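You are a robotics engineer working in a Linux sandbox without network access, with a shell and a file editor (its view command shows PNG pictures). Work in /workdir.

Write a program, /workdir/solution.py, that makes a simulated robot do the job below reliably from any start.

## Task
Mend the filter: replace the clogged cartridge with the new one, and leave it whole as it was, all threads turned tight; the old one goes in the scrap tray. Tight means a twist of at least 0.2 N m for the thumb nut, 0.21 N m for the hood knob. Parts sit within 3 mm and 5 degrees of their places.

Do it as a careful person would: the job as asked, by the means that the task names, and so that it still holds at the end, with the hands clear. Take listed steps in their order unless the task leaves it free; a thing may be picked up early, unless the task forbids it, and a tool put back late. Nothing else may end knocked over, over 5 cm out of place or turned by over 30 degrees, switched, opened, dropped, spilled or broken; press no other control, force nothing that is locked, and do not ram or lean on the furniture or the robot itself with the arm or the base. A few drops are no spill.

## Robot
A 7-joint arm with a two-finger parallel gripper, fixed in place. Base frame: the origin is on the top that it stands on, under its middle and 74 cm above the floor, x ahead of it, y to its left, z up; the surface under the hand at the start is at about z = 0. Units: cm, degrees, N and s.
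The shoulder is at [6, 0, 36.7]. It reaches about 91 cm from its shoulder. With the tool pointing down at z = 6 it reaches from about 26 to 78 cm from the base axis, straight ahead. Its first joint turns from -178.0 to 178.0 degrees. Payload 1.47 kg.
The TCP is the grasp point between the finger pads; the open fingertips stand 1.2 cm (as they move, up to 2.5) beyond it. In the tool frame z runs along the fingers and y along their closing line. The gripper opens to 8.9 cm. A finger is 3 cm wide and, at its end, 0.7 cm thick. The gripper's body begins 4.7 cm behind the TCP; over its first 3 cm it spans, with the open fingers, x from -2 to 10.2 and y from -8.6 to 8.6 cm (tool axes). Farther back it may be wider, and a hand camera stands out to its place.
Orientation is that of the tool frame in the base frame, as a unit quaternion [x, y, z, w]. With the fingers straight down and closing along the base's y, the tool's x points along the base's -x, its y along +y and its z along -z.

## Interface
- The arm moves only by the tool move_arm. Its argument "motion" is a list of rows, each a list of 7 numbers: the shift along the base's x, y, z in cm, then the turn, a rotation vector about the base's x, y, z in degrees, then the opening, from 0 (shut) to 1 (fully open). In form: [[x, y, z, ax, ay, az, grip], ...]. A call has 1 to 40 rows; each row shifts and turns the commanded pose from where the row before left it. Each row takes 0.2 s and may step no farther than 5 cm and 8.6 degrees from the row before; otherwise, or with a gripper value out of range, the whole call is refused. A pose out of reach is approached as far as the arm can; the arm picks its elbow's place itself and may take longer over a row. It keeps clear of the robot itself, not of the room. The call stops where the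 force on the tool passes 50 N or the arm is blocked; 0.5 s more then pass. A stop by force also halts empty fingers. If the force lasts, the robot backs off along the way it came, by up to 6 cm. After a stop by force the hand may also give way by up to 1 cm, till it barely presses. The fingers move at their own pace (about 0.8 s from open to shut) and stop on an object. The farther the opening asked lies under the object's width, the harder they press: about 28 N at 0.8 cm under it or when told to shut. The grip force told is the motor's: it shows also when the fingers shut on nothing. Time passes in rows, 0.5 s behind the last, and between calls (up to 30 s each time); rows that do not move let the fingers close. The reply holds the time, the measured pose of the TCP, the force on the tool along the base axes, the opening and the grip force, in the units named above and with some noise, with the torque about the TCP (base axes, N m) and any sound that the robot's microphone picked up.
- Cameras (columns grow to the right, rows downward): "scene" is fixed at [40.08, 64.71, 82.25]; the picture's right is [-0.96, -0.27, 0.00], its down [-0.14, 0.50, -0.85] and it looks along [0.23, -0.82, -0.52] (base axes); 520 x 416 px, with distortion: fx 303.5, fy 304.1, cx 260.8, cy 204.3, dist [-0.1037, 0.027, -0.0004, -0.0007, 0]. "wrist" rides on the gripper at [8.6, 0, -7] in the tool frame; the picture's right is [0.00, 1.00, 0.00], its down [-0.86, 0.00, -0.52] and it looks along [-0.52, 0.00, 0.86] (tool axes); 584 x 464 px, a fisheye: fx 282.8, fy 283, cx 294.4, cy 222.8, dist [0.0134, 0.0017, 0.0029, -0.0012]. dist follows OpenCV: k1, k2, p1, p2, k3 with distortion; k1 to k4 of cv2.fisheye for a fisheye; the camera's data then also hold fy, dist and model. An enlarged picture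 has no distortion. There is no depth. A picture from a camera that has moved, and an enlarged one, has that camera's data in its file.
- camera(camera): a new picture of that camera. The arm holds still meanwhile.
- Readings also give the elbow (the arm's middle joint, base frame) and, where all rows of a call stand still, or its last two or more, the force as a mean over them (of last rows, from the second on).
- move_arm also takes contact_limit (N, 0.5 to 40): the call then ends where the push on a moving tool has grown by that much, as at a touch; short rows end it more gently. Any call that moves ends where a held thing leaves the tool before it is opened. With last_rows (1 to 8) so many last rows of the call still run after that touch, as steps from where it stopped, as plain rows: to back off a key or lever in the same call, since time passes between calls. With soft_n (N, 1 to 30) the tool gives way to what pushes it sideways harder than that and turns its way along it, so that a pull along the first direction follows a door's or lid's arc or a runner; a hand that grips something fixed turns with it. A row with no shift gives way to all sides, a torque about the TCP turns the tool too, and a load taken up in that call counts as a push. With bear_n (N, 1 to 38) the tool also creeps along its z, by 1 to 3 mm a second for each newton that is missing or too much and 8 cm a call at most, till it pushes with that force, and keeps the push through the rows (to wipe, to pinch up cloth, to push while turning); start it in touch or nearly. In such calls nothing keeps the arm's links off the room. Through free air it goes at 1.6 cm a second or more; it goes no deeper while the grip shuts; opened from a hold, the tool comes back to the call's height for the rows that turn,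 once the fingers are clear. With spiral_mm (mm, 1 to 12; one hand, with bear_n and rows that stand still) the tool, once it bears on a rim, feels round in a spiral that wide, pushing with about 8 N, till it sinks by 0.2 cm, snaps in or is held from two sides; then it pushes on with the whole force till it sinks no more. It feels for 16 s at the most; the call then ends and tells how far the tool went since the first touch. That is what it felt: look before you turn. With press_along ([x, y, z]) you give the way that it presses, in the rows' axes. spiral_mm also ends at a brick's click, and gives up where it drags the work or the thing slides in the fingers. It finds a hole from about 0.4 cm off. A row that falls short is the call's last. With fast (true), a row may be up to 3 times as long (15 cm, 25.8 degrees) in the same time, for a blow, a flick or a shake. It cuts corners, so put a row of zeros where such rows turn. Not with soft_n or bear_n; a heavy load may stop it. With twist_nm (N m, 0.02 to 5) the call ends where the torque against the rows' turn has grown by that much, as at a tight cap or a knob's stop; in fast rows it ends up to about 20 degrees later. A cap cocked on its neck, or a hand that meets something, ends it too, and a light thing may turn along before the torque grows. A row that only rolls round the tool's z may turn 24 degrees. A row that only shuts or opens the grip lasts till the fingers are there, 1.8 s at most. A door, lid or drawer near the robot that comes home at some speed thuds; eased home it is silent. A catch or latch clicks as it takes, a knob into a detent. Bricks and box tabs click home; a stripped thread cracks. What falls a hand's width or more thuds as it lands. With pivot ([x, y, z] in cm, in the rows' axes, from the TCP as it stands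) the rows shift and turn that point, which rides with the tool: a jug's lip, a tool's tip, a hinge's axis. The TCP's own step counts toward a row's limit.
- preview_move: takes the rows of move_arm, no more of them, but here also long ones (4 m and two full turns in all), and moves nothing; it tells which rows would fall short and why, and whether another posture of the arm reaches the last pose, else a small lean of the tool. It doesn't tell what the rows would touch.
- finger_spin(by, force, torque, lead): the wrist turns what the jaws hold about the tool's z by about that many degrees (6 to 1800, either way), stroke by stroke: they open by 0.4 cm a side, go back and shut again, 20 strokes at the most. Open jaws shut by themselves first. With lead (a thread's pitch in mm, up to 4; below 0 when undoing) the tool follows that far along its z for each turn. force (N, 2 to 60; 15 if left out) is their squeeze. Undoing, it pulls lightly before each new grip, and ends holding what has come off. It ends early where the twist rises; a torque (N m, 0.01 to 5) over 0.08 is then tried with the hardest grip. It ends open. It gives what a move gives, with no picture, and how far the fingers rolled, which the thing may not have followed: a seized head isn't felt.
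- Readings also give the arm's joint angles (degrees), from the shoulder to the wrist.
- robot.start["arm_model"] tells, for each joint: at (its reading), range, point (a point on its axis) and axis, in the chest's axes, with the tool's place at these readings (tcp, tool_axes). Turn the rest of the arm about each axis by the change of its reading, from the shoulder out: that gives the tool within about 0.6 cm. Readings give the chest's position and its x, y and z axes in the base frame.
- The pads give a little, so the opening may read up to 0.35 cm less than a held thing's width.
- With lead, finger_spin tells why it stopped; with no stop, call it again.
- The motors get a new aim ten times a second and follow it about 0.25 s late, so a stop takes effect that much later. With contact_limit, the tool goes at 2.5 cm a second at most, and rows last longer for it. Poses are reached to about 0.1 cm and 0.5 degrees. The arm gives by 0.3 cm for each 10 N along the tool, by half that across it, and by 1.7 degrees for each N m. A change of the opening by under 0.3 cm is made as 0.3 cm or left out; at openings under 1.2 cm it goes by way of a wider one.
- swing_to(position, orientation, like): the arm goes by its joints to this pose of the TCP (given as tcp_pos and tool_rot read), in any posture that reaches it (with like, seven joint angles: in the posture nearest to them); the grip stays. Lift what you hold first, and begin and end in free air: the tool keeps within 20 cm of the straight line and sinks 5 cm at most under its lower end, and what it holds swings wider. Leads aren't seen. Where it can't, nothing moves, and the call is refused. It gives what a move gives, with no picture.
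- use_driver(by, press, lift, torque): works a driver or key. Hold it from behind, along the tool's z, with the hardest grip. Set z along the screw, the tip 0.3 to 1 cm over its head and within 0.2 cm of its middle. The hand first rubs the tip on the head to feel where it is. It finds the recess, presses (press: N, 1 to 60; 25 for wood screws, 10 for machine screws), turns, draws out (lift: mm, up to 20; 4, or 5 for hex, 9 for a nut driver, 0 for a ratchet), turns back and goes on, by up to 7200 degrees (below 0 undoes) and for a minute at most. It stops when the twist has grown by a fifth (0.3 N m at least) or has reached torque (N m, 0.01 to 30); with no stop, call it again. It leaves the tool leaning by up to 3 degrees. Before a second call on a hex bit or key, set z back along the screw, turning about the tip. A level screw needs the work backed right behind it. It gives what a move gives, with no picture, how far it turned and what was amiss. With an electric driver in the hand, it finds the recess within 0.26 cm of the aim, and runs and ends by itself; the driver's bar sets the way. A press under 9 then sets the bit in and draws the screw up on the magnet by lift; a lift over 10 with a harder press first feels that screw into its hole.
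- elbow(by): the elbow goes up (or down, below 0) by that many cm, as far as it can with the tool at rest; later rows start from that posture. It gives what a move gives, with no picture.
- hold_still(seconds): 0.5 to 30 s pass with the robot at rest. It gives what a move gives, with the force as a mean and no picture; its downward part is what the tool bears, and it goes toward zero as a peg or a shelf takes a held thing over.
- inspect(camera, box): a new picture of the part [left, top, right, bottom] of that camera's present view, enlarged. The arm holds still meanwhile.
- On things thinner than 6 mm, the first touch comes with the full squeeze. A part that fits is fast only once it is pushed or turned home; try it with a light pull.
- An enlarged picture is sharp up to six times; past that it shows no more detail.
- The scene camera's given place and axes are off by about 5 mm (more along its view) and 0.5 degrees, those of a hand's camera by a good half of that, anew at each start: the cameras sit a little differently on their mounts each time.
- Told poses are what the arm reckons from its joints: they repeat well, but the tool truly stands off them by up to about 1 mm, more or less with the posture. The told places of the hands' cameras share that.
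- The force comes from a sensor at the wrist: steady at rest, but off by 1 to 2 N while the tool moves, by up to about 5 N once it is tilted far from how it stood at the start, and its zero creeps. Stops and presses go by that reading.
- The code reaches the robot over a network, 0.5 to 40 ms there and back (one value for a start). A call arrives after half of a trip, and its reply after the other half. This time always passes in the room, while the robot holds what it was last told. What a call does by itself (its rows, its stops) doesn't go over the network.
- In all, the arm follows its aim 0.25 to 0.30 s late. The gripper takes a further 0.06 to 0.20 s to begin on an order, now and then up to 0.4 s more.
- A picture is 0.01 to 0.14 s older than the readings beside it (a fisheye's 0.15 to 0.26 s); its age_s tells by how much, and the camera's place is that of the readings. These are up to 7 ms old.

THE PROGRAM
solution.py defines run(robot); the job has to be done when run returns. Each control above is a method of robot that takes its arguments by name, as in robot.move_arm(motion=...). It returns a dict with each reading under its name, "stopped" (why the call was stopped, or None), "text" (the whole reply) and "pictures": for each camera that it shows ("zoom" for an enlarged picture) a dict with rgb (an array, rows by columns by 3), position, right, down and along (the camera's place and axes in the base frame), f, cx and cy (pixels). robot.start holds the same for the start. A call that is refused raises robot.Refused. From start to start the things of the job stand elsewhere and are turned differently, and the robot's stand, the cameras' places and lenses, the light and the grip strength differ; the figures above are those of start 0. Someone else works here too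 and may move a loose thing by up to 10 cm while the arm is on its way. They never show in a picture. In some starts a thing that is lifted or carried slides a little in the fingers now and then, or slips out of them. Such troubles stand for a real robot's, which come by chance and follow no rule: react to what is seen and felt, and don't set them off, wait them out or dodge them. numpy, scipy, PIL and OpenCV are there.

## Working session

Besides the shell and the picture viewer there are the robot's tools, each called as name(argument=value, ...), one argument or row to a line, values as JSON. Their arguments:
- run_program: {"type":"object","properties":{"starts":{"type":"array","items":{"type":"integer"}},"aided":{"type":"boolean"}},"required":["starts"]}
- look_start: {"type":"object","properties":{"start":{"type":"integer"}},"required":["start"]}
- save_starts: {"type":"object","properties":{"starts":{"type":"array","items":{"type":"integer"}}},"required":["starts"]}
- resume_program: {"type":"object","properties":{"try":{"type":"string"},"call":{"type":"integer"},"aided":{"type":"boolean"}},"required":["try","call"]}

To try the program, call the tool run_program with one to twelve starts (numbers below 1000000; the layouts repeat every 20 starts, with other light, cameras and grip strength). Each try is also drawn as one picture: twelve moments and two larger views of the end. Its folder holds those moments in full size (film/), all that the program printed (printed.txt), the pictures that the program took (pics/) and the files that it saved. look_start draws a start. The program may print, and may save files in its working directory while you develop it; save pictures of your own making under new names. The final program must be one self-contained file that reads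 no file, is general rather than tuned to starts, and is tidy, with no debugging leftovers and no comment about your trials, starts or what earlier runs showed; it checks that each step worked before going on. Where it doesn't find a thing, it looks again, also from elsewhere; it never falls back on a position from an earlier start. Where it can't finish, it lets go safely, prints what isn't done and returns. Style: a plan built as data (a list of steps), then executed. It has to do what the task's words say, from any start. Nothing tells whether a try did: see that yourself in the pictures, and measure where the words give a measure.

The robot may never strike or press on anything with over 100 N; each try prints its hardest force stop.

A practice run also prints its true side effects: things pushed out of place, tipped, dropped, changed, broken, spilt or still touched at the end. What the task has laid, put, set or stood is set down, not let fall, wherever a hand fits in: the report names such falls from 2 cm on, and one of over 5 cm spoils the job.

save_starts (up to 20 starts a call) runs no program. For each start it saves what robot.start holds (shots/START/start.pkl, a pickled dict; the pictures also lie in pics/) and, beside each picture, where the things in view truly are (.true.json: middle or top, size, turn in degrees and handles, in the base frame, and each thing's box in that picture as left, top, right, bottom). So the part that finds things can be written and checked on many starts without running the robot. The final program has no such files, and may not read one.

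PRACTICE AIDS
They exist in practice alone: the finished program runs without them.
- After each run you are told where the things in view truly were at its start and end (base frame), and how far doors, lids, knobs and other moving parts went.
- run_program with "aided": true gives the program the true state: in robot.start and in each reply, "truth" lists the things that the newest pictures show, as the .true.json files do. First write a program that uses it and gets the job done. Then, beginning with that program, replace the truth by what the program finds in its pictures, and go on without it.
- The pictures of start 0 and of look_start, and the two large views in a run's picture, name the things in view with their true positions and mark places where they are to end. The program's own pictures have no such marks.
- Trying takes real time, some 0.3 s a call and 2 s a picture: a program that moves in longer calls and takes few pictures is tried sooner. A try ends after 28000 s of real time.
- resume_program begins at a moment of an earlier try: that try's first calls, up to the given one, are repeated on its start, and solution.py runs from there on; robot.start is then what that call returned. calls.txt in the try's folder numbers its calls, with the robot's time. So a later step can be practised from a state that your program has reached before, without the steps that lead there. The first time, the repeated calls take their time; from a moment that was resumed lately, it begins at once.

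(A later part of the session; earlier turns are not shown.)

```bash
cd /workdir; cat src/s4.py src/s5.py src/s6.py
```

```text
# ---------------------------------------------------------------- free room

def hand_points(opening):
    """Points on the outside of the fingers, the gripper, the camera and the wrist, in the tool's axes."""
    half, tip = opening / 2, finger_reach(opening)
    points = [[x, side * (half + out), z] for side in (-1, 1) for x in (-1.5, 0, 1.5)
              for out, z in ((0, tip), (0.8, tip), (1.3, tip - 1.5), (2.6, tip - 2.8), (4.2, tip - 5))]
    points += [[x, y, -4.7] for x in (-2, 0, 2.5) for y in np.linspace(-1, 1, 7) * (half + 4.2)]
    points += [[x, y, -4.7] for x in (5, 8, 11) for y in (-2.5, 0, 2.5)]
    for z, radius in ((-8.3, 5.6), (-14, 5), (-20, 5), (-27, 6)):
        points += list(radius * towards(np.arange(0, 360, 30.0)) + z * UP)
    return np.array(points, float)


def hand_sag(pitch, opening):
    """How far the hand's lowest point lies under the TCP."""
    return -tool_turn(0, pitch).apply(hand_points(opening))[:, 2].min()


def forearm_points(tcp, tool):
    """Points along the middle of the wrist and the forearm, with the elbow up."""
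    down = tool.apply(UP)
    flange = tcp - 24.7 * down
    to_elbow = at_height(0.45 * flange, 48) - flange
    wrist = flange + 7.6 * unit(to_elbow - (to_elbow @ down) * down)
    return wrist + np.array([0, 7, 14])[:, None] * unit(to_elbow)


class Room:
    """The space round the filter, carved free wherever a picture shows bare bench behind it."""
    REACH = 45
    HANGING = 13  # above this height only what stands on something counts

    def __init__(self, middle):
        self.middle = at_height(middle, 0)
        self.voxels = level_grid(self.middle, self.REACH, 1)[:, :, None] + np.arange(30)[:, None] * UP
        self.unseen = np.ones(self.voxels.shape[:3], bool)
        self.distance = None

    def carve(self, view):
        pixels = view.project(self.voxels)
        bench = sample(bare_bench(view, self.middle).astype(np.float32), pixels) > 0.5
        red = sample(likeness(bench_tones(view, self.middle), TRAY_TONE), pixels) > 0.5
        self.unseen &= ~(view.inside(pixels) & (bench | red & (self.voxels[..., 2] > TRAY_RIM)))
        self.distance = None

    def gaps(self, points):
        """How far points are from whatever may stand there."""
        if self.distance is None:
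            solid = self.unseen.copy()
            solid[..., self.HANGING:] = np.logical_and.accumulate(solid[..., self.HANGING - 4:], axis=2)[..., 4:]
            self.distance = ndimage.distance_transform_edt(~solid)
        index = np.moveaxis(points - self.voxels[0, 0, 0], -1, 0)
        return ndimage.map_coordinates(self.distance, index, order=1, mode="nearest")


# ---------------------------------------------------------------- the arm

class Arm:
    """The robot's controls, in terms of place, heading, pitch and the gap between the fingers."""

    def __init__(self, robot):
        self.robot, self.reading = robot, robot.start
        self.level, self.mount = 0.0, None
        self.gap, self.load = FULL_OPENING, None
        self.heading, self.pitch = bearing(self.tool.apply([1, 0, 0])), 0.0
        self.aim, self.turn = self.tcp, self.tool
        self.first_view = self.look()

    @property
    def tcp(self):
        return np.array(self.reading["tcp_pos"], float) - self.level * UP

    @property
    def tool(self):
        return Rotation.from_quat(self.reading["tool_rot"])

    @property
    def twist(self):
        return self.reading["wrist_torque"][2]

    def set_level(self, rise):
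        """Counts heights from a bench that lies so much higher than thought."""
        self.level += rise
        self.aim = self.aim - rise * UP

    def swing(self, to, heading):
        """Goes to a place in free air and takes the posture with the elbow up."""
        azimuth = bearing(to)
        try:
            self.reading = self.robot.swing_to(position=(to + self.level * UP).tolist(),
                                               orientation=tool_turn(heading).as_quat().tolist(),
                                               like=[azimuth, 0, 0, 120, 0, 60, azimuth - heading])
        except self.robot.Refused:
            self.go(to, heading)
        self.aim, self.turn, self.heading, self.pitch = to, tool_turn(heading), heading, 0.0
        if self.reading["stopped"]:
            self.aim, self.turn = self.tcp, self.tool
            raise Trouble("the arm was stopped on its way")

    def rows(self, to, heading, pitch, step):
        shift, roll, nod = to - self.aim, heading - self.heading, pitch - self.pitch
        only_rolls = np.linalg.norm(shift) < abs(roll) / 1000 and pitch == self.pitch == 0
        count = max(1, int(np.ceil(max(np.linalg.norm(shift) / step, np.hypot(roll, nod) / (23 if only_rolls else 8)))))
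        turns = [self.turn] + [tool_turn(self.heading + roll * k / count, self.pitch + nod * k / count)
                               for k in range(count + 1)]
        spins = [(after * before.inv()).as_rotvec(degrees=True) for before, after in zip(turns, turns[1:])]
        straighten = [[0, 0, 0, *spins[0]]] if np.linalg.norm(spins[0]) > 0.05 else []
        return straighten + [[*(shift / count), *spin] for spin in spins[1:]]

    def motion(self, rows):
        return [[float(value) for value in (*row, np.clip(self.gap / FULL_OPENING, 0, 1))] for row in rows]

    def send(self, rows, **limits):
        """Runs rows of shifts and turns. Returns why they were stopped, if they were."""
        motion = self.motion(rows)
        for first in range(0, len(motion), 40):
            self.reading = self.robot.move_arm(motion=motion[first:first + 40], **limits)
            if self.reading["stopped"]:
                break
        return self.reading["stopped"]

    def move(self, to=None, heading=None, pitch=None, gap=None, step=3.5, rest=0, **limits):
        """Moves in a straight line. Returns whether a limit ended the move early."""
        to = self.aim if to is None else np.array(to, float)
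        heading = self.heading if heading is None else heading
        pitch = self.pitch if pitch is None else pitch
        self.gap = self.gap if gap is None else gap
        stopped = self.send(self.rows(to, heading, pitch, step) + [[0] * 6] * rest, **limits)
        if not stopped:
            self.aim, self.turn, self.heading, self.pitch = to, tool_turn(heading, pitch), heading, pitch
        elif "row's line" in stopped:
            way = unit(to - self.aim)
            self.aim = self.aim + way * np.dot(self.tcp - self.aim, way)
            self.turn = tool_turn(self.heading, self.pitch)
        else:
            self.take_over((self.heading + heading) / 2)
        self.check_load()
        return bool(stopped)

    def take_over(self, near_heading):
        """Goes on from the measured pose, as the robot does after a stop."""
        self.aim, self.turn = self.tcp, self.tool
        ahead = self.tool.apply([1, 0, 0])
        self.heading = near_heading + wrap(bearing(ahead) - near_heading)
        pitch = 90 - lean(ahead)
        self.pitch = pitch if abs(pitch) > 3 else 0.0

    def check_load(self):
        lost = "left the tool" in (self.reading["stopped"] or "") or self.reading["finger_force"] < 4
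        if self.load and lost:
            self.load = None
            raise Slipped

    def go(self, to=None, heading=None, pitch=None, gap=None, step=3.5, rest=0):
        """Moves through free air, where nothing may stop the arm."""
        if self.move(to, heading, pitch, gap, step, rest):
            raise Trouble("the arm was stopped on its way")
        if rest and np.linalg.norm(self.tcp - self.aim) > 0.2:
            goal, self.aim = self.aim, self.tcp
            self.move(goal, rest=rest)

    def reaches(self, to, heading, pitch):
        """Whether the arm could go over a place, tilt the hand there and come down."""
        over = at_height(to, self.aim[2])
        nod = (tool_turn(heading, pitch) * tool_turn(heading, self.pitch).inv()).as_rotvec(degrees=True)
        rows = [[*(over - self.aim), 0, 0, heading - self.heading], [0, 0, 0, *nod], [*(to - over), 0, 0, 0]]
        return "short" not in self.robot.preview_move(motion=self.motion(rows))["text"]

    def rise(self, z):
        if self.aim[2] < z - 0.05:
            self.go(at_height(self.aim, z))

    def bear(self, force, spiral=None):
        """Presses along the fingers; with a spiral, feels round for the way in."""
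        self.send([[0] * 6] * 3, bear_n=force, **({"spiral_mm": spiral} if spiral else {}))
        self.take_over(self.heading)
        self.check_load()

    def grip(self, width, hard=False):
        """Shuts the fingers on something. Returns whether it has that width."""
        self.move(gap=0.0 if hard else width - 0.3)
        return self.reading["finger_force"] > 4 and abs(self.reading["opening"] - width + 0.1) < 0.45

    def release(self, gap):
        self.load = None
        self.move(gap=min(gap, FULL_OPENING))

    def wait(self, seconds):
        self.reading = self.robot.hold_still(seconds=seconds)

    def view(self, picture):
        return View(picture, self.level, (self.tcp, self.tool, self.reading["opening"]), self.mount)

    def look(self):
        return self.view(self.robot.camera(camera="wrist")["pictures"]["wrist"])

    def look_from_afar(self):
        return View(self.robot.camera(camera="scene")["pictures"]["scene"], self.level)

    def zoom(self, point, radius):
        """An enlarged view of the hand camera round a point."""
        first = self.first_view
        same = first.tcp + (first.tool * self.tool.inv()).apply(point - self.tcp)
        size = np.array(first.rgb.shape[1::-1])
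        half = np.clip(radius * first.scale(same), 49, size[1] / 2 - 1)
        middle = np.clip(first.project(same), half, size - half)
        box = [int(value) for value in (*(middle - half), *(middle + half))]
        return self.view(self.robot.inspect(camera="wrist", box=box)["pictures"]["zoom"])


# ---------------------------------------------------------------- the workplace

@dataclass(frozen=True)
class Grasp:
    """A way to take a part, and the turn about the closing line that is to follow."""
    tcp: np.ndarray
    heading: float
    width: float
    pitch: float = 0.0
    turn: float = 0.0

    @property
    def opening(self):
        return min(self.width + 1.6, FULL_OPENING)


def fallen_grasp(pose, heading, width, turn=0.0):
    """A grasp round a part's waist, with the hand tilted against the turn and the fingertips just clear of the ground."""
    pitch = -float(np.clip(turn - 70, 0, 33))
    ahead, _, down = tool_turn(heading, pitch).as_matrix().T
    tcp = pose.waist - 1.2 * down + (0.5 if turn and lean(pose.axis) < 110 else 0) * ahead
    lowest = pose.middle[2] - pose.sag + 0.15 + hand_sag(pitch, width)
    return Grasp(tcp + down * max(lowest - tcp[2], 0) / down[2], heading, width, pitch, turn)


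def grasps(pose):
    """The ways to take a loose part, each with a penalty. Those that only move a fallen part come last."""
    part, tilt, azimuth = pose.part, lean(pose.axis), bearing(pose.middle)
    any_heading = azimuth + np.arange(-150, 151, 10.0)
    if pose.upright:
        return [(0, Grasp(pose.foot + part.hold * UP, heading, part.width)) for heading in any_heading]
    turn = tilt if tilt < 140 or part is DISC else tilt - 100
    if tilt > 168:
        return [(penalty, fallen_grasp(pose, heading, 2 * part.radius, by))
                for heading in any_heading for penalty, by in ((0, turn), (10, 0))]

    def heading(off):
        return azimuth + wrap(bearing(pose.axis) + off - azimuth)

    ways = [(0, fallen_grasp(pose, heading(0), 2 * part.radius, turn))]
    sides = [(0, 2 * part.radius), (180, 2 * part.radius)]
    if abs(tilt - 90) < 30 and part.height < FULL_OPENING - 2:
        sides += [(90, part.height), (-90, part.height)]
    ways += [(10 + abs(skew) / 5, fallen_grasp(pose, heading(off + skew), width))
             for off, width in sides for skew in (-20, 0, 20)]
    return [way for way in ways if abs(way[1].heading - azimuth) <= 150]


class Bench:
    """What is known of the things on the bench, and where the hand has room among them."""

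    def __init__(self, axis):
        self.axis, self.room = axis, Room(axis)
        self.stack = [OLD, DISC, NUT, HOOD, KNOB]
        self.loose = {}
        self.tray = None
        self.tone = None

    def note(self, view):
        self.room.carve(view)
        points = bench_points(view, self.axis)
        if view.tool is not None and len(points) > 200:
            self.tone = np.median(view.read(tones(view), points), axis=0)

    def on_rod(self, pose):
        return apart(pose.middle, self.axis) < 0.7 and lean(pose.axis) < 15 and pose.foot[2] < ROD_TOP + 0.2

    def tray_margin(self, points):
        """How far inside the tray's rim points are."""
        middle, half, angle = self.tray
        local = (points - middle) @ towards(np.array([angle, angle + 90.0])).T
        return (half - np.abs(local)).min(axis=-1)

    def floor(self, point):
        return TRAY_FLOOR if self.tray_margin(point) > 0 else 0.0

    def gaps(self, points, skip):
        """How far points are from the filter, the tray's rim and the loose parts other than one."""
        solids = [(self.axis, 5.2, 0.8), (self.axis, 3.4, 3.8), (self.axis, 0.4, ROD_TOP)]
        solids += [(self.axis, part.radius, part.seat + part.height) for part in self.stack if part is not skip]
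        for part, pose in self.loose.items():
            if part is not skip:
                spread = part.radius if lean(pose.axis) < 20 else np.hypot(part.radius, part.height / 2)
                solids.append((pose.middle, spread, pose.middle[2] + pose.sag))
        z = points[..., 2]
        offsets = [(apart(points, middle) - radius, z - top) for middle, radius, top in solids]
        offsets.append((np.abs(self.tray_margin(points)) - 0.4, z - TRAY_RIM))
        return np.min([np.hypot(np.maximum(out, 0), np.maximum(over, 0)) + np.minimum(np.maximum(out, over), 0)
                       for out, over in offsets], axis=0)

    def crowding(self, tcp, heading, opening, skip, pitch=0.0):
        """0 where the hand has ample room and the wrist is at ease; over 10 where it may well touch something."""
        tool = tool_turn(heading, pitch)
        points = tcp + tool.apply(hand_points(opening))
        known = np.maximum(1.5 - self.gaps(points, skip), 0) ** 3
        unknown = np.maximum(2.0 - self.room.gaps(points), 0) ** 2 * (apart(points, tcp) > opening / 2 + 2.5)
        forearm = np.maximum(8 - self.room.gaps(forearm_points(tcp, tool)), 0) ** 2
        roll = abs(heading - bearing(tcp))
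        return 4 * known.sum() + 0.15 * unknown.sum() + 0.3 * forearm.sum() + (roll / 110) ** 4

    def best_heading(self, tcp, opening, skip, liked, avoided=()):
        headings = [h for h in bearing(tcp) + np.arange(-150, 151, 10.0) if all(abs(wrap(h - a)) > 75 for a in avoided)]
        return min(headings, key=lambda h: self.crowding(tcp, h, opening, skip) + abs(h - liked) / 300)

    def best_grasp(self, pose, liked, failed):
        """The roomiest way to take a loose part that is not like one that has failed."""
        def cost(way):
            penalty, grasp = way
            tried = sum(apart(grasp.tcp, other.tcp) < 1 and abs(wrap(grasp.heading - other.heading, 180)) < 18
                        and grasp.pitch == other.pitch for other in failed)
            crowding = self.crowding(grasp.tcp, grasp.heading, grasp.opening, pose.part, grasp.pitch)
            return (penalty + crowding + 5) * (1 + 2 * tried) + abs(grasp.heading - liked) / 300

        either_way_up = pose.part in (OLD, NEW) and lean(pose.axis) > 60
        return min(grasps(pose) + (grasps(Pose(pose.part, pose.middle, -pose.axis)) if either_way_up else []), key=cost)[1]

    def free_spots(self, part, view, near, far):
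        """Places round the filter where a view shows bare bench for a part, each with a rating of its room."""
        spots = (self.axis + np.arange(near, far, 1.5)[:, None, None] * towards(np.arange(0, 360, 10.0))).reshape(-1, 3)
        spots = spots[np.abs(apart(spots, BASE) - 51) < 20]
        patch = level_grid(np.zeros(3), part.radius + 2.5, 0.5).reshape(-1, 3)
        patch = spots[:, None] + patch[apart(patch, np.zeros(3)) <= part.radius + 2.5]
        bare = view.read(bare_bench(view, self.axis).astype(np.float32), patch) * view.shows(patch)
        spots = spots[bare.mean(axis=1) > 0.985]
        cost = 0.15 * apart(spots, self.axis) + 0.1 * np.maximum(9 - self.room.gaps(spots + 8 * UP), 0) ** 2
        cost += 0.3 * np.maximum(self.tray_margin(spots) + 4 + part.radius, 0) ** 2
        for other, pose in self.loose.items():
            if other is not part:
                wanted = 11.0 if HOOD in (part, other) else 8.0
                cost += 0.5 * np.maximum(wanted - apart(spots, pose.middle), 0) ** 2
                way = self.axis + np.linspace(0, 1, 12)[:, None, None] * (spots - self.axis)
                cost += 0.3 * np.maximum(part.radius + other.radius + 1 - apart(way, pose.middle).min(axis=0), 0) ** 2
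        return [(cost[i], spots[i]) for i in np.argsort(cost)]

    def parking(self, part, view, liked):
        """A place and a heading to set a part down with, or None."""
        options, opening = [], part.width + 1.6
        for cost, spot in self.free_spots(part, view, 10.5, 24)[:12]:
            tcp = spot + part.hold * UP
            heading = self.best_heading(tcp, opening, part, liked)
            options.append((cost + self.crowding(tcp, heading, opening, part), spot, heading))
        return min(options, key=lambda option: option[0])[1:] if options else None

    def tilted_places(self, part, view, height, pitch, opening):
        """Places of the TCP and headings for setting a part down with the hand tilted, the roomiest first."""
        options = [(cost + self.crowding(at_height(spot, height), bearing(spot) + roll, opening, part, pitch),
                    at_height(spot, height), bearing(spot) + roll)
                   for cost, spot in self.free_spots(part, view, 12, 26)[:120] for roll in (-100, -80, -60, 60, 80, 100)]
        return [option[1:] for option in sorted(options, key=lambda option: option[0]) if option[0] < 15]

    def plausible(self, part, points):
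        """From 0 to 1, whether a part's middle can be at these points."""
        z, from_axis = points[..., 2], apart(points, self.axis)
        resting = (z < part.size + 1.5) + 0.7 * (from_axis < 4 + part.radius)
        in_the_open = self.room.gaps(points * [1, 1, 0] + 9 * UP) > 0.5
        rating = np.minimum(resting, 1) * np.where(in_the_open | (from_axis < 8), 1, 0.25) * (1 - 0.01 * z)
        for other, pose in self.loose.items():
            if other is not part:
                rating *= np.where(apart(points, pose.middle) < other.radius + 0.5, 0.3, 1)
        return rating * (np.abs(apart(points, BASE) - np.mean(REACH)) < np.ptp(REACH) / 2 + 3)
```

```bash
cd /workdir; head -c 29000 src/s7.py
```

```text
# ---------------------------------------------------------------- the job

class Job:
    """The steps of the repair."""

    def __init__(self, robot):
        self.arm = Arm(robot)
        self.bench = None
        self.vent_turn = self.label = self.taken_from = None

    @property
    def axis(self):
        return self.bench.axis

    @property
    def azimuth(self):
        return bearing(self.axis)

    # ------------------------------------------------ getting to know the place

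    def find_filter(self):
        arm = self.arm
        views = [arm.look_from_afar(), arm.first_view]
        for azimuth in (0, -40, 40, -80, 80, None):
            for guess in hood_guesses(views):
                top = self.hood_below(guess)
                if top is not None and self.measure_filter(top):
                    self.bench.note(View(views[0].picture, arm.level))
                    return
            if azimuth is not None:
                arm.rise(SURVEY + 2)
                arm.swing(50 * towards(azimuth) + 40 * UP, azimuth)
                arm.go(rest=2)
                views = [arm.look_from_afar(), arm.look()]
        raise Trouble("the filter was not found")

    def hood_below(self, guess):
        """The middle of the hood's top, seen from high over a guessed place; or None."""
        arm = self.arm
        arm.rise(SURVEY + 2)
        arm.swing(at_height(guess, SURVEY + 2), bearing(guess))
        arm.go(gap=FULL_OPENING, rest=2)
        ring = vents(arm.zoom(guess, 7.5), guess, reach=4.5)
        return ring[0] if ring and len(ring[1]) >= 7 else None

    def measure_filter(self, top):
        """Feels the knob's height, then measures the hand camera's mount and the filter's axis on the vents."""
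        arm, azimuth = self.arm, bearing(top)
        touch = KNOB.seat + KNOB.height + finger_reach(0)
        arm.go(at_height(top, touch + 3), gap=0.0)
        if not arm.move(at_height(top, touch - 2), step=0.2, contact_limit=3):
            return False
        arm.set_level(arm.tcp[2] - touch + 0.03)
        arm.rise(HOOD_TOP + HOVER)
        sightings = []
        for roll, over in ((0, HOVER), (100, HOVER), (50, 4.5), (20, 14), (-50, 4.5), (-100, HOVER)):
            arm.go(heading=azimuth + roll, gap=FULL_OPENING)
            arm.go(top + over * UP, rest=2)
            view = arm.zoom(top, 4)
            ring = vents(view, top)
            if ring:
                sightings.append((view, ring))
        result = calibrate(sightings, top) if len(sightings) >= 4 else None
        if result:
            arm.mount, axis, self.vent_turn = result
            self.bench = Bench(axis)
        return bool(result)

    def circle(self, middle):
        """Takes the camera round a place, high up, and pauses on three sides of it."""
        arm, azimuth = self.arm, bearing(middle)
        middle = towards(azimuth) * np.clip(apart(middle, BASE), 34, 66)
        arm.rise(SURVEY)
        for roll in sorted((-110, 0, 110), reverse=bool(arm.heading > azimuth)):
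            arm.go(at_height(middle + 5 * towards(azimuth + roll), SURVEY), azimuth + roll, 0.0, FULL_OPENING, rest=2)
            yield

    def overview(self):
        view = self.arm.look()
        self.bench.note(view)
        return view

    def label_view(self):
        return self.arm.zoom(at_height(self.axis, 9), 6)

    def survey(self):
        """Maps the bench, finds the tray and the new cartridge, and notes how the hood's label faces."""
        wide, close = zip(*[(self.overview(), self.label_view()) for _ in self.circle(self.axis)])
        self.label = label_band(close, at_height(self.axis, HOOD.seat))
        self.find_tray(wide)
        self.search(NEW, self.axis, wide)

    def surroundings(self, middle):
        """The middles of the areas to look over for something that was last near a place."""
        farther = [self.axis + 20 * towards(self.azimuth + angle) for angle in (90, -90, 0, 180)]
        return [middle] + [place for place in [self.axis] + farther if apart(place, middle) > 8]

    def find_tray(self, views):
        tray = tray_outline(views, self.axis)
        for middle in self.surroundings(self.axis):
            tray = tray or tray_outline([self.overview() for _ in self.circle(middle)], middle)
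        if not tray:
            raise Trouble("the scrap tray was not found")
        self.bench.tray = tray

    # ------------------------------------------------ finding parts

    def travel(self, to, heading, gap=None):
        """Goes over everything to a place and down to it. Returns whether the way down was free."""
        arm = self.arm
        if apart(arm.aim, to) > 1.5 or abs(arm.heading - heading) > 5 or arm.pitch:
            z = max(TRAVEL, to[2])
            arm.rise(z)
            arm.go(at_height(to, max(z, min(arm.aim[2], z + 4))), heading, 0.0, gap)
        if to[2] < min(arm.aim[2] - 1, TRAVEL - 2) and arm.move(to, heading, gap=gap, step=0.5, contact_limit=6):
            arm.rise(TRAVEL)
            return False
        arm.go(to, heading, gap=gap, rest=2)
        return True

    def over_filter(self, z, heading=None, gap=None):
        if heading is None:
            heading = self.azimuth + np.clip(self.arm.heading - self.azimuth, -90, 90)
        if not self.travel(at_height(self.axis, z), heading, gap):
            raise Trouble("something is in the way over the filter")

    def close_view(self, part, middle, avoided=()):
        """An enlarged view of a place from just above it, with the hand turned as it would grip there."""
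        arm, bench, opening = self.arm, self.bench, min(part.width + 2, FULL_OPENING)
        tcp = middle + (part.hold - part.height / 2) * UP
        heading = bench.best_heading(tcp, opening, part, arm.heading, avoided)
        hover = at_height(towards(bearing(middle)) * np.clip(apart(middle, BASE), *REACH), middle[2] + part.height / 2 + HOVER)
        while hover[2] < TRAVEL and bench.crowding(hover, heading, opening, None) > 8:
            hover[2] += 2
        self.travel(hover, heading, opening)
        arm.go(rest=1)
        return arm.zoom(middle, 1.3 * part.size + 2.2)

    def seen_standing(self, part, guess):
        """The part's pose, if one view shows it standing upright near a place."""
        pose = Pose.standing(part, at_height(guess, self.bench.floor(guess)))
        view = self.close_view(part, pose.middle)
        if part is HOOD:
            found = fit_vents(pose, view, LEVEL, reach=2.0)
            return found and found[0]
        pose, share, _ = fit_shifted(pose, view, LEVEL, 1.5)
        if part.drums[1:] and fit_shifted(Pose(part, pose.middle, -UP), view, LEVEL, 1.0)[1] > share:
            return None
        return pose if share > 0.7 and has_colour(view, pose, self.bench.tone) else None

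    def seen_anyhow(self, part, guess):
        """The part's pose, if views from two sides show it near a guessed middle, whichever way up."""
        for _ in range(2):
            first = self.close_view(part, guess)
            views = [first, self.close_view(part, guess, [self.arm.heading])]
            pose, share, _ = recognise(part, guess, views)
            if share < 0.4 or not any(has_colour(view, pose, self.bench.tone) for view in views):
                return None
            if share > 0.55 and np.linalg.norm(pose.middle - guess) < 2:
                return Pose(part, pose.middle, -pose.axis) if part in (OLD, NEW) and pose.axis[2] < 0 else pose
            guess = pose.middle
        return None

    def seen_on_rod(self, part):
        """The part's pose if it is on the rod, at whatever height."""
        self.over_filter(max(part.seat + part.height + HOVER, ROD_TOP + 4), gap=FULL_OPENING)
        middle = (part.seat + ROD_TOP) / 2 if part.height < 3 else part.seat + 0.8
        pose = Pose.standing(part, at_height(self.axis, middle))
        view = self.arm.zoom(pose.top, part.radius + 2.4)
        pose, share, _ = fit_shifted(pose, view, UP[None], middle - part.seat + 0.3)
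        if part is HOOD:
            found = fit_vents(pose, view, UP[None], LEVEL)
            return found and found[0]
        pose, share, _ = snap(pose, [Edges(view)], np.eye(3))
        return pose if share > 0.62 and has_colour(view, pose, self.bench.tone) and self.bench.on_rod(pose) else None

    def search(self, part, near, views=None):
        """Looks for a loose part, first round a place and then farther off, and notes where it is."""
        self.bench.loose.pop(part, None)
        for middle in self.surroundings(near):
            views = views or [self.overview() for _ in self.circle(middle)]
            for guess in colour_spots(views, part, middle, lambda points: self.bench.plausible(part, points)):
                pose = self.seen_anyhow(part, guess)
                if pose:
                    self.bench.loose[part] = pose
                    return pose
            views = None
        raise Trouble(f"the {part.name} was not found")

    def locate(self, part):
        """Looks at a loose part where it was last seen, and searches if it is gone."""
        last = self.bench.loose[part]
        stood = last.upright and abs(last.foot[2] - self.bench.floor(last.foot)) < 0.3
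        self.bench.loose[part] = (stood and self.seen_standing(part, last.middle)
                                  or self.seen_anyhow(part, last.middle) or self.search(part, last.middle))
        return self.bench.loose[part]

    def recover(self, part):
        """Finds a part that has slipped out of the fingers."""
        arm, bench = self.arm, self.bench
        print(f"The {part.name} slipped out of the fingers; looking for it.")
        last = arm.tcp
        arm.wait(2)
        arm.rise(TRAVEL)
        if part in bench.stack:
            bench.stack.remove(part)
        pose = apart(last, self.axis) < 3 and self.seen_on_rod(part) or self.search(part, last)
        if bench.on_rod(pose):
            bench.loose.pop(part, None)
            bench.stack.append(part)

    # ------------------------------------------------ taking hold

    def reach_for(self, part, grasp, hard=False):
        """Lowers the open fingers round a part and shuts them. Returns whether they hold it."""
        arm = self.arm
        above = at_height(grasp.tcp, arm.aim[2])
        if not self.travel(above, grasp.heading, grasp.opening):
            return False
        if grasp.pitch:
            arm.go(pitch=grasp.pitch)
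        arm.move(grasp.tcp, step=0.5, contact_limit=5)
        if arm.tcp[2] < grasp.tcp[2] + 0.3 and arm.grip(grasp.width, hard):
            arm.load, self.taken_from = part, grasp
            return True
        arm.release(grasp.opening)
        arm.rise(above[2])
        return False

    def grip_on_rod(self, part, heading, hard=False):
        """Takes hold of the top part of the filter. Returns the height of its foot."""
        for _ in range(3):
            self.over_filter(max(part.seat + part.height + HOVER, ROD_TOP + 4), heading, FULL_OPENING)
            pose = self.seen_on_rod(part)
            if pose:
                foot = part.seat if pose.foot[2] < part.seat + 0.25 else pose.foot[2]
                if self.reach_for(part, Grasp(at_height(self.axis, foot + part.hold), heading, part.width), hard):
                    return foot
            heading -= 25 * np.sign(heading - self.azimuth + 1e-6)
        raise Trouble(f"the {part.name} could not be gripped on the filter")

    def wind_back(self, part, heading, hard=False):
        """Lets go of a part on its thread, turns the hand back and grips again."""
        arm = self.arm
        arm.release(part.width + 1.0)
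        arm.go(heading=heading)
        arm.load = part if arm.grip(part.width, hard) else None
        if not arm.load:
            raise Slipped

    def unscrew(self, part):
        """Undoes a part by half turns, until a light pull lifts it."""
        arm = self.arm
        foot = self.grip_on_rod(part, self.azimuth - 90, hard=True)
        for stroke in range(26):
            foot = min(foot + part.pitch / 2, ROD_TOP)
            tcp = at_height(self.axis, foot + part.hold)
            arm.move(tcp, self.azimuth + 90)
            if foot > part.seat + 0.42:
                arm.grip(part.width)
                if not arm.move(tcp + 0.7 * UP, step=0.12, contact_limit=5):
                    return
                arm.move(tcp)
            self.wind_back(part, self.azimuth - 90, hard=stroke % 14 == 0)
        raise Trouble(f"the {part.name} does not come off")

    def fetch(self, part, heading):
        """Ends with the part upright in the fingers and lifted clear, wherever it was."""
        arm, bench = self.arm, self.bench
        if part in bench.stack:
            if part.pitch:
                self.unscrew(part)
            else:
                self.grip_on_rod(part, heading)
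            if arm.move(at_height(self.axis, CARRY + part.hold), step=0.5, contact_limit=15):
                raise Trouble(f"the {part.name} is stuck on the rod")
            bench.stack.remove(part)
            return
        failed = []
        for _ in range(12):
            pose = self.locate(part)
            grasp = bench.best_grasp(pose, arm.heading, failed)
            if not self.reach_for(part, grasp):
                failed.append(grasp)
                continue
            del bench.loose[part]
            arm.rise(CARRY + part.hold)
            if pose.upright:
                return
            self.turn_over(pose, grasp)
        raise Trouble(f"the {part.name} could not be picked up upright")

    def turn_over(self, pose, grasp):
        """Puts a fallen part that is now held on a free place, turned as far toward upright as the grasp allows."""
        arm, bench, part = self.arm, self.bench, pose.part
        pitch = min(grasp.pitch + grasp.turn, 80 if grasp.turn > 150 else 70)
        held = pose.moved(-grasp.tcp)
        nod = tool_turn(grasp.heading, pitch) * tool_turn(grasp.heading, grasp.pitch).inv()
        held = held.moved(0, nod.as_rotvec(), BASE)
        lowest = hand_sag(pitch, grasp.width) + 0.2
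        height = max(held.sag - held.middle[2], lowest)
        places = (place for view in self.lookouts()
                  for place in bench.tilted_places(part, view, height, pitch, grasp.opening)[:20])
        tcp, heading = next((place for place in places if arm.reaches(*place, pitch)), (None, None))
        if tcp is None:
            raise Trouble(f"there is no room to turn the {part.name} over")
        arm.go(at_height(tcp, TRAVEL), heading)
        arm.go(pitch=pitch, rest=2)
        arm.move(at_height(tcp, max(height - 0.6, lowest)), step=0.4, contact_limit=3)
        if arm.tcp[2] > height + 1.2:
            arm.rise(TRAVEL)
            return self.turn_over(pose, grasp)
        arm.release(grasp.opening + 0.6)
        bench.loose[part] = Pose.standing(part, at_height(tcp + arm.tool.apply(1.5 * UP), 0))
        arm.rise(TRAVEL)
        arm.go(pitch=0.0)

    # ------------------------------------------------ putting down

    def set_down(self, part, foot, heading):
        """Lowers the held part till it rests, and lets go. Returns False if something was in the way."""
        arm = self.arm
        tcp, high = foot + part.hold * UP, arm.aim[2]
        arm.go(at_height(tcp, high), heading)
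        if arm.move(tcp + 1.5 * UP, step=0.5, contact_limit=6) or not arm.move(tcp - UP, step=0.3, contact_limit=3):
            arm.go(at_height(tcp, high), rest=2)
            return False
        arm.release(part.width + 1.6)
        self.bench.loose[part] = Pose.standing(part, foot)
        arm.go(foot + (part.height + HOVER) * UP)
        return True

    def lookouts(self):
        """Views of the bench from over the filter, one after the other as they are needed."""
        for roll in (0, -80, 80):
            self.over_filter(SURVEY - 2, self.azimuth + np.clip(self.arm.heading - self.azimuth + roll, -90, 90))
            yield self.overview()

    def choose_parking(self, part):
        for view in self.lookouts():
            choice = self.bench.parking(part, view, self.azimuth + (60 if part.pitch else 0))
            if choice:
                return choice
        raise Trouble(f"there is no free place for the {part.name}")

    def park(self, part, choice):
        for _ in range(4):
            if self.set_down(part, *choice):
                return
            choice = self.choose_parking(part)
        raise Trouble(f"the {part.name} could not be set down")

    def take_off(self, part):
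        """Takes the top part off the filter and stands it on the bench."""
        bench = self.bench
        for _ in range(6):
            try:
                choice = self.choose_parking(part)
                self.fetch(part, self.azimuth + np.clip(choice[1] - self.azimuth, -90, 90))
                self.park(part, choice)
                self.locate(part)
            except Slipped:
                self.recover(part)
            pose = bench.loose.get(part)
            if pose and pose.upright and pose.foot[2] < 0.3 and apart(pose.middle, self.axis) > 8.5:
                return
        raise Trouble(f"the {part.name} could not be set aside")

    def tray_spot(self):
        """The place in the tray nearest its middle that the arm reaches with ease."""
        spots = level_grid(self.bench.tray[0], 5, 0.25).reshape(-1, 3)
        spots = spots[self.bench.tray_margin(spots) > OLD.radius + 1.3]
        radius = apart(spots, BASE)
        strain = np.maximum(REACH[0] + 1.5 - radius, 0) + np.maximum(radius - REACH[1] + 1.5, 0)
        return at_height(spots[np.argmin(10 * strain + apart(spots, self.bench.tray[0]))], TRAY_FLOOR)

    def scrap(self, part):
        """Takes the top part off the filter and stands it in the scrap tray."""
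        arm, bench = self.arm, self.bench
        for _ in range(6):
            try:
                if not arm.load:
                    self.over_filter(SURVEY - 2, gap=FULL_OPENING)
                    self.find_tray([self.overview()])
                    self.fetch(part, arm.heading)
                spot = self.tray_spot()
                heading = bench.best_heading(spot + part.hold * UP, part.width + 1.6, part, arm.heading)
                arm.go(at_height(spot, arm.aim[2]), heading, rest=2)
                view = arm.look()
                bench.tray = tray_outline([view], spot) or bench.tray
                if bench.tray_margin(spot) < part.radius + 0.8 or not self.set_down(part, spot, heading):
                    continue
                pose = self.locate(part)
                arm.go(at_height(arm.aim, TRAVEL + 4), rest=2)
                self.find_tray([self.overview()])
                if bench.tray_margin(pose.middle) > part.radius - 0.5:
                    return
            except Slipped:
                self.recover(part)
        raise Trouble(f"the {part.name} is not in the scrap tray")

    # ------------------------------------------------ putting on

    def in_hand(self, part):
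        """Where the held part's foot is from the TCP, and by how much its top leans toward the camera."""
        arm = self.arm
        ahead, side, down = arm.tool.as_matrix().T
        pose = Pose(part, arm.tcp + down * (part.hold - part.height / 2), -down)
        view = arm.zoom(pose.top - pose.axis * min(part.height / 2, 2), part.radius + 1.6)
        arm.go()
        slid, share, _ = fit_shifted(pose.moved(0.3 * down), view, down[None], 0.8)
        if part is HOOD:
            found = fit_vents(slid, view, np.eye(3), [side])
            pose = found[0] if found else pose
            if lean(pose.axis) < 2.2:
                pose = Pose.standing(part, at_height(arm.tcp, pose.foot[2]))
        elif share > 0.4:
            free, better, _ = fit_shifted(slid, view, np.array([ahead, down]), 0.8, [side])
            pose = free if better > share + 0.35 and better > 0.6 else slid
        tilt = np.degrees(np.arcsin(pose.axis @ ahead))
        return arm.tool.inv().apply(pose.foot - arm.tcp), tilt if abs(tilt) > 1.5 else 0.0

    def lower_onto_rod(self, part, heading):
        """Brings the held part over the rod and lowers it till it rests. Returns how far the TCP is from its foot."""
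        arm = self.arm
        arm.go(at_height(self.axis, CARRY + part.hold), heading, rest=2)
        foot, tilt = self.in_hand(part)
        offset = -tool_turn(heading, tilt).apply(foot)
        arm.go(at_height(self.axis, CARRY) + offset, pitch=tilt)
        if not arm.move(at_height(self.axis, part.seat - 0.8) + offset, step=0.5, contact_limit=6):
            raise Trouble(f"the {part.name} met nothing on its way down")
        return offset

    def work_down(self, part, offset, depth):
        """Presses a part that has caught on an edge, feeling for the way in, till its foot is at a depth."""
        arm = self.arm
        for spiral in (None, 3, 5, 5):
            if arm.tcp[2] - offset[2] < depth:
                return True
            arm.grip(part.width, hard=True)
            arm.bear(8, spiral)
            arm.move(at_height(arm.aim, part.seat - 0.8 + offset[2]), step=0.4, contact_limit=3)
        return arm.tcp[2] - offset[2] < depth

    def put_on(self, part):
        """Puts a loose part on the filter and sees that it is down on its seat, or on the start of its thread."""
        arm, bench = self.arm, self.bench
        depth = part.seat + (1.0 if part.pitch else 0.3)
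        for attempt in range(7):
            try:
                if not arm.load:
                    self.fetch(part, self.azimuth + 45 * (-1) ** attempt)
                heading = self.azimuth + (90 if part.pitch else np.clip(arm.heading - self.azimuth, -90, 90))
                offset = self.lower_onto_rod(part, heading)
                if not self.work_down(part, offset, depth):
                    arm.grip(part.width)
                    arm.go(at_height(arm.aim, CARRY + offset[2]), step=1.0)
                    continue
                bench.stack.append(part)
                if part.pitch and not self.screw_on(part):
                    continue
                arm.release(part.width + 1.6)
            except Slipped:
                self.recover(part)
            if part in bench.stack:
                pose = self.seen_on_rod(part)
                if pose and pose.foot[2] < part.seat + 0.3:
                    return
                if not pose:
                    self.recover(part)
        raise Trouble(f"the {part.name} does not go down to its seat")

    def screw_on(self, part):
        """Runs a part down its thread by half turns. Returns whether it got to where the twist rises."""
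        arm = self.arm
        tcp = arm.aim
        for stroke in range(20):
            tcp = at_height(tcp, max(tcp[2] - part.pitch / 2, part.seat + part.hold - 0.05))
            if arm.move(tcp, self.azimuth - 90, twist_nm=0.12) and stroke >= 7:
                return True
            self.wind_back(part, self.azimuth + 90)
            tcp = at_height(self.axis, tcp[2])
        arm.release(part.width + 1.6)
        return False

    def tighten(self, part):
        """Turns a part on in small steps, till the wrist has felt well over the twist asked for three times."""
        arm, felt = self.arm, [0.0] * 3
        for enough in (1.4, 1.3, 1.15):
            zero = arm.twist
            self.grip_on_rod(part, self.azimuth + 80, hard=True)
            while arm.heading > self.azimuth - 80 and sorted(felt)[-3] < 1.4 * part.tight:
                arm.move(heading=arm.heading - 3)
                felt.append(arm.twist - zero)
            arm.release(part.width + 1.6)
            arm.rise(TRAVEL)
            if sorted(felt)[-3] >= enough * part.tight:
                return
        raise Trouble(f"the {part.name} took only {sorted(felt)[-3]:.2f} N m")

    def hood_error(self, error=None):
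        """How far the seated hood is turned from where it was; the label tells that where it is not yet known."""
        arm = self.arm
        if error is None:
            label = label_band([self.label_view() for _ in self.circle(self.axis)], at_height(self.axis, HOOD.seat))
        self.over_filter(HOOD_TOP + HOVER, gap=FULL_OPENING)
        view = arm.zoom(at_height(self.axis, HOOD_TOP), 4)
        found = fit_vents(Pose.standing(HOOD, at_height(self.axis, HOOD.seat)), view, np.eye(3))
        if not found:
            raise Trouble("the hood's vents are not to be seen")
        turn = found[1] - self.vent_turn
        return label_turn(self.label, label, turn) if error is None else error + wrap(turn - error, 30)

    def align_hood(self):
        """Turns the hood so that its label faces as it did."""
        arm, error = self.arm, self.hood_error()
        for attempt in range(6):
            if abs(error) < 2:
                return
            turn = -np.clip(error, -150, 150)
            self.grip_on_rod(HOOD, self.azimuth - turn / 2 + 4 * attempt)
            arm.move(heading=arm.heading + turn, twist_nm=0.4)
            arm.release(FULL_OPENING)
            error = self.hood_error(error + turn)
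        print(f"The hood is left turned by {error:.0f} degrees.")

    # ------------------------------------------------ ending

    def withdraw(self):
        """Sets down whatever is still held and takes the hand clear."""
        arm = self.arm
        if arm.load:
            grasp = self.taken_from
            if apart(arm.aim, grasp.tcp) > 1:
                arm.rise(TRAVEL + 2)
                arm.go(at_height(grasp.tcp, arm.aim[2]), grasp.heading, grasp.pitch)
            arm.move(at_height(arm.aim, grasp.tcp[2]), step=0.4, contact_limit=4)
        arm.release(arm.reading["opening"] + 1.6)
        arm.rise(SURVEY)


PLAN = [
    ("find the filter", Job.find_filter),
    ("find the scrap tray and the new cartridge", Job.survey),
    ("take off the hood knob", Job.take_off, KNOB),
    ("take off the hood", Job.take_off, HOOD),
    ("take off the thumb nut", Job.take_off, NUT),
    ("take off the clamp disc", Job.take_off, DISC),
    ("put the clogged cartridge in the scrap tray", Job.scrap, OLD),
    ("put on the new cartridge", Job.put_on, NEW),
    ("put on the clamp disc", Job.put_on, DISC),
    ("screw on the thumb nut", Job.put_on, NUT),
    ("tighten the thumb nut", Job.tighten, NUT),
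    ("put on the hood", Job.put_on, HOOD),
    ("turn the hood as it was", Job.align_hood),
    ("screw on the hood knob", Job.put_on, KNOB),
    ("tighten the hood knob", Job.tighten, KNOB),
]


def run(robot):
    job = Job(robot)
    for number, (name, step, *arguments) in enumerate(PLAN):
        try:
            step(job, *arguments)
        except (Trouble, Slipped, robot.Refused) as reason:
            print(f"Stopped: {str(reason) or 'a part slipped'}. Not done: " + "; ".join(rest[0] for rest in PLAN[number:]))
            break
        print("Done:", name)
    try:
        job.withdraw()
    except (Trouble, Slipped, robot.Refused):
        print("The hand could not be taken clear.")
```

```bash
cd /workdir; tail -c +29001 src/s7.py; echo -----; cat dev/tail.py; echo -----; cat dev/drop.py; echo -----; cat dev/lib.py; echo ----; cat dev/a5.py; echo ---; cat dev/tr.py
```

```text
-----

# ======== dev tail
import pickle as _pk, builtins as _b, traceback as _tb, time as _t
np.set_printoptions(suppress=True)
_f=open('dbg.txt','w'); _REC=[]
def dbg(*a): _b.print(*a,file=_f,flush=True)
def print(*a):
    dbg('##',*a)
    if not str(a[0]).startswith('Done'): _b.print(*a)
def _pack(r):
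    r=dict(r)
    if r.get('pictures'): r['pictures']={k:{**p,'rgb':cv2.imencode('.png',p['rgb'])[1]} for k,p in r['pictures'].items()}
    return r
def _fmt(x):
    if isinstance(x,Pose): return '%s@%s lean %.0f/%.0f'%(x.part.name[-6:],np.round(x.foot,2),lean(x.axis),bearing(x.axis))
    if isinstance(x,Grasp): return 'grasp %s h%.0f w%.1f p%.0f turn%.0f'%(np.round(x.tcp,1),x.heading,x.width,x.pitch,x.turn)
    if isinstance(x,Part): return x.name
    if isinstance(x,np.ndarray): return str(np.round(x,2)) if x.size<8 else 'arr'
    if isinstance(x,(float,np.floating)): return '%.2f'%x
    if isinstance(x,(tuple,list)): return '('+', '.join(map(_fmt,x))+')'
    if isinstance(x,(View,Edges,Job,Arm,Bench)) or callable(x): return '.'
    return str(x)[:60]
_depth=[0]
def _trace(fn):
    def g(*a,**k):
        dbg('  '*_depth[0]+'>',fn.__name__,*[_fmt(x) for x in a if _fmt(x)!='.']); _depth[0]+=1
        try: r=fn(*a,**k)
        finally: _depth[0]-=1
        if r is not None: dbg('  '*_depth[0]+'<',fn.__name__,_fmt(r))
        return r
    g.__name__=fn.__name__
    return g
def _brief(fn):
    def g(*a,**k):
        r=fn(*a,**k); dbg('  '*_depth[0]+'=',fn.__name__,_fmt(r)); return r
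    return g
for _n in 'fit_shifted recognise fit_vents calibrate colour_spots tray_outline has_colour label_turn hood_guesses'.split(): globals()[_n]=_brief(globals()[_n])
Bench.parking=_brief(Bench.parking)
for _n,_v in list(vars(Job).items()):
    if callable(_v) and _n not in ('__init__','circle','overview','label_view','surroundings','lookouts','travel','over_filter','wind_back'): setattr(Job,_n,_trace(_v))
class _Rob:
    def __init__(s,r): s._r=r; s.start=r.start; s.Refused=r.Refused; _REC.append(('start',{},_pack(r.start))); s.n=0
    def __getattr__(s,name):
        fn=getattr(s._r,name)
        def call(**k):
            s.n+=1
            try: r=fn(**k)
            except s.Refused as e: _REC.append((name,k,str(e))); dbg('REFUSED',name,e); raise
            _REC.append((name,k,_pack(r)))
            if name in ('move_arm','swing_to'):
                x=Rotation.from_quat(r['tool_rot']).apply([1,0,0])
                heard=[l for l in r['text'].split('\n') if 'heard' in l or 'short' in l]
                dbg('  '*_depth[0]+'.',s.n,'t%.0f'%r['clock'],r['tcp_pos'],'h%.0f p%.1f'%(bearing(x),90-lean(x)),'F',r['wrist_force'],'Tz',r['wrist_torque'][2],'o',r['opening'],r['finger_force'],*[f'{a}={b}' for a,b in k.items() if a not in('motion','position','orientation','like')],(r['stopped'] or '')[:50],*[h[:80] for h in heard])
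            elif name=='preview_move': dbg('  '*_depth[0]+'.',s.n,name,r['text'][:90])
            elif name!='hold_still': dbg('  '*_depth[0]+'.',s.n,name)
            if r.get('truth') and r.get('pictures'):
                for t in r['truth']:
                    if 'tilt' in t and t['name']!='leaflet':
                        key=(t['centre'],t['tilt'])
                        if _T.get(t['name'])!=key: dbg('  '*_depth[0]+'   TRUTH',t['name'],t['centre'],'yaw',t['yaw'],'tilt',t['tilt'])
                        _T[t['name']]=key
            return r
        return call
_T={}; _V=[]
_zoom=Arm.zoom
def _z(self,point,radius):
    import sys
    v=_zoom(self,point,radius); fr=sys._getframe(1); who=fr.f_code.co_name; job=fr.f_locals.get('self'); part=fr.f_locals.get('part')
    _V.append(dict(who=who,part=part and part.name,call=len(_REC)-1,level=self.level,mount=self.mount,hand=(v.tcp,v.tool.as_quat(),v.opening),point=point,axis=job.bench.axis if getattr(job,'bench',None) else None,tone=job.bench.tone if getattr(job,'bench',None) else None))
    return v
Arm.zoom=_z
_run=run
def run(robot):
    rob=_Rob(robot)
    try: _run(rob)
    except Exception: _b.print(_tb.format_exc()[-900:]); dbg(_tb.format_exc())
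    finally: _pk.dump(_REC,open('rec.pkl','wb')); _pk.dump(_V,open('zooms.pkl','wb'))
-----

# ======== dev: deliberate drops to practise the recovery
def _drop(job,part,rng):
    arm,bench=job.arm,job.bench
    try:
        job.fetch(part,arm.heading)
        to=job.axis+rng.uniform(6,14)*towards(bearing(arm.aim-job.axis)+rng.uniform(-40,40))
        low=3 if part.height>3 else 8
        arm.go(at_height(to,CARRY+part.hold)); arm.go(pitch=float(rng.uniform(-30,50)))
        if part.height>3: arm.go(at_height(to,rng.uniform(low,10)+part.hold))
        arm.release(FULL_OPENING); arm.wait(1); arm.rise(TRAVEL); arm.go(pitch=0.0)
    except Slipped: pass
    job.recover(part)
    for _ in range(4):
        try:
            c=job.choose_parking(part); job.fetch(part,arm.heading); job.park(part,c); return job.locate(part)
        except Slipped: job.recover(part)
def _drops(job):
    rng=np.random.default_rng(int(abs(job.axis[0]*1e4))%100000)
    for part in DROPS:
        t0=job.arm.reading['clock']; dbg('@@ drop',part.name)
        try: p=_drop(job,part,rng); print('ok',part.name.split()[-1],round(job.arm.reading['clock']-t0),end=None) if 0 else dbg('@@ ok',part.name,round(job.arm.reading['clock']-t0))
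        except Trouble as e:
            print('FAILED',part.name,e); dbg('@@ FAILED',part.name,e)
            job.withdraw(); job.arm.go(pitch=0.0)
_print=print
def print(*a): dbg('##',*a) if 'slipped' in str(a[0]) else _print(*a)
DROPS=[NUT,DISC,KNOB,NEW,HOOD]
PLAN=PLAN[:6]+[('drops',_drops)]
-----
import glob
for _f in sorted(glob.glob('/workdir/src/s*.py')): exec(compile(open(_f).read(),_f,'exec'))
exec(open('/workdir/dev/data.py').read())
MOUNTS=pickle.load(open('/workdir/dev/mounts.pkl','rb'))
def mk(e,run): return View(e['pic'],0.0,(np.array(e['tcp']),Rotation.from_quat(e['rot']),e['opening']),MOUNTS[run][:6])
def zooms(run):
    rec=pickle.load(open(f'/workdir/runs/{run}/rec.pkl','rb')); Z=pickle.load(open(f'/workdir/runs/{run}/zooms.pkl','rb'))
    out=[]
    for z in Z:
        r=rec[z['call']][2]; p=dict(r['pictures']['zoom']); p['rgb']=cv2.imdecode(p['rgb'],1)
        v=View(p,z['level'],(z['hand'][0],Rotation.from_quat(z['hand'][1]),z['hand'][2]),z['mount'])
        out.append({**z,'view':v,'truth':{t['name']:t for t in r.get('truth') or []}})
    return out
PARTS={p.name:p for p in (KNOB,HOOD,NUT,DISC,OLD,NEW)}
def draw(v,poses,size=400):
    im=np.ascontiguousarray(v.rgb.copy())
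    for pose,c in zip(poses,[(255,0,0),(0,255,0),(255,255,0),(0,255,255)]):
        for u in v.project(outline(pose,v,0.12)[0]): cv2.circle(im,(int(round(u[0])),int(round(u[1]))),1,c,-1)
    return cv2.resize(im,(size,size),interpolation=cv2.INTER_AREA)
def bench_of(run,upto=10**9):
    rec=pickle.load(open(f'/workdir/runs/{run}/rec.pkl','rb')); Z=pickle.load(open(f'/workdir/runs/{run}/zooms.pkl','rb'))
    z=[z for z in Z if z['axis'] is not None][0]; b=Bench(z['axis']); views=[]
    for n,(name,k,r) in enumerate(rec[:upto]):
        if isinstance(r,dict) and 'tcp_pos' in r: last=r
        if name=='camera' and n!=1:
            p=dict(r['pictures'][k['camera']]); p['rgb']=cv2.imdecode(p['rgb'],1)
            v=View(p,z['level']) if k['camera']=='scene' else View(p,z['level'],(np.array(last['tcp_pos'])-z['level']*UP,Rotation.from_quat(last['tool_rot']),last['opening']),z['mount'])
            b.note(v); views.append(v)
    b.tray=tray_outline(views[1:4],b.axis)
    return b,views
def pairs(run):
    """pairs of close views taken for one recognise call, with the last known truth"""
    Z=zooms(run); T={}; out=[]
    for a,b in zip(Z,Z[1:]):
        T.update(a['truth'])
        if a['who']==b['who']=='close_view' and a['part']==b['part'] and np.allclose(a['point'],b['point']) and abs(wrap(bearing(a['view'].tool.apply([1,0,0]))-bearing(b['view'].tool.apply([1,0,0]))))>70:
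            out.append((PARTS[a['part']],a['point'],[a['view'],b['view']],{**T,**b['truth']}.get(a['part']),a['tone']))
    return out
----
exec(open('dev/lib.py').read())
R=pickle.load(open('dev/rec_eval.pkl','rb'))
rows=[]
for run,i,name,guess,T,fits,t in R:
    key=lambda f: np.mean(f[4][:2])+np.mean(f[4][2:])
    fits=sorted(fits,key=key,reverse=True); m,a,sag,s,sc,col=fits[0]
    there=T and np.linalg.norm(np.array(T['centre'])-guess)<4.5
    err=np.linalg.norm(m-T['centre']) if T else 99
    alt=[f for f in fits if f[1]@a<0.9]
    rows.append((not there,name,'%s %2d %-9s err %5.2f lean %3.0f/%3s low %5.2f share %.2f fine %.2f %.2f coarse %.2f %.2f alt %.2f %s'%(run[4:],i,name.split()[-1],min(err,99),lean(a),T and T['tilt'],m[2]-sag,s,*sc,key(fits[0])-key(alt[0]) if alt else 9,''.join('c' if c else '-' for c in col)),key(fits[0]),any(col)))
for r in sorted(rows):
    if not r[0] or (r[3]>0.35 and r[4]): print('T' if not r[0] else 'F',r[2])
print(len(rows),max(r[-1] for r in R))
---
import sys,re
# compact trace of the drop practice: tr.py run [part word] [max lines]
run=sys.argv[1]; word=sys.argv[2] if len(sys.argv)>2 else ''; mx=int(sys.argv[3]) if len(sys.argv)>3 else 60
cur=None; n=0; T={}; out=[]
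for l in open(f'/workdir/runs/{run}/dbg.txt'):
    l=l.strip()
    m=re.match(r'TRUTH (.*?) (\[.*)',l)
    if m: T[m[1]]=re.sub(r' yaw \S+','',m[2])
    if l.startswith('@@ drop'): cur=l[8:]
    if not cur or word not in cur: continue
    if l.startswith('@@') or 'REFUSED' in l: out.append(l)
    elif l.startswith('= recognise'): out.append('   rec '+l[19:]+'  T '+T.get(cur,''))
    elif l.startswith('< seen_standing'): out.append('   stand '+l[22:]+'  T '+T.get(cur,''))
    elif l.startswith('> reach_for'): out.append('  '+l[l.index('grasp'):])
    elif l.startswith('< reach_for'): out[-1]+=' -> '+l[12:]
    elif l.startswith('> turn_over'): out[-1]+=' turn_over'
    elif l.startswith('> search'): out.append('  search')
    elif 'slipped' in l: out.append('  slipped')
    elif l.startswith('= has_colour False') and out[-1].startswith('   rec'): out[-1]+=' nocolour'
print('\n'.join(out[:mx]))
```

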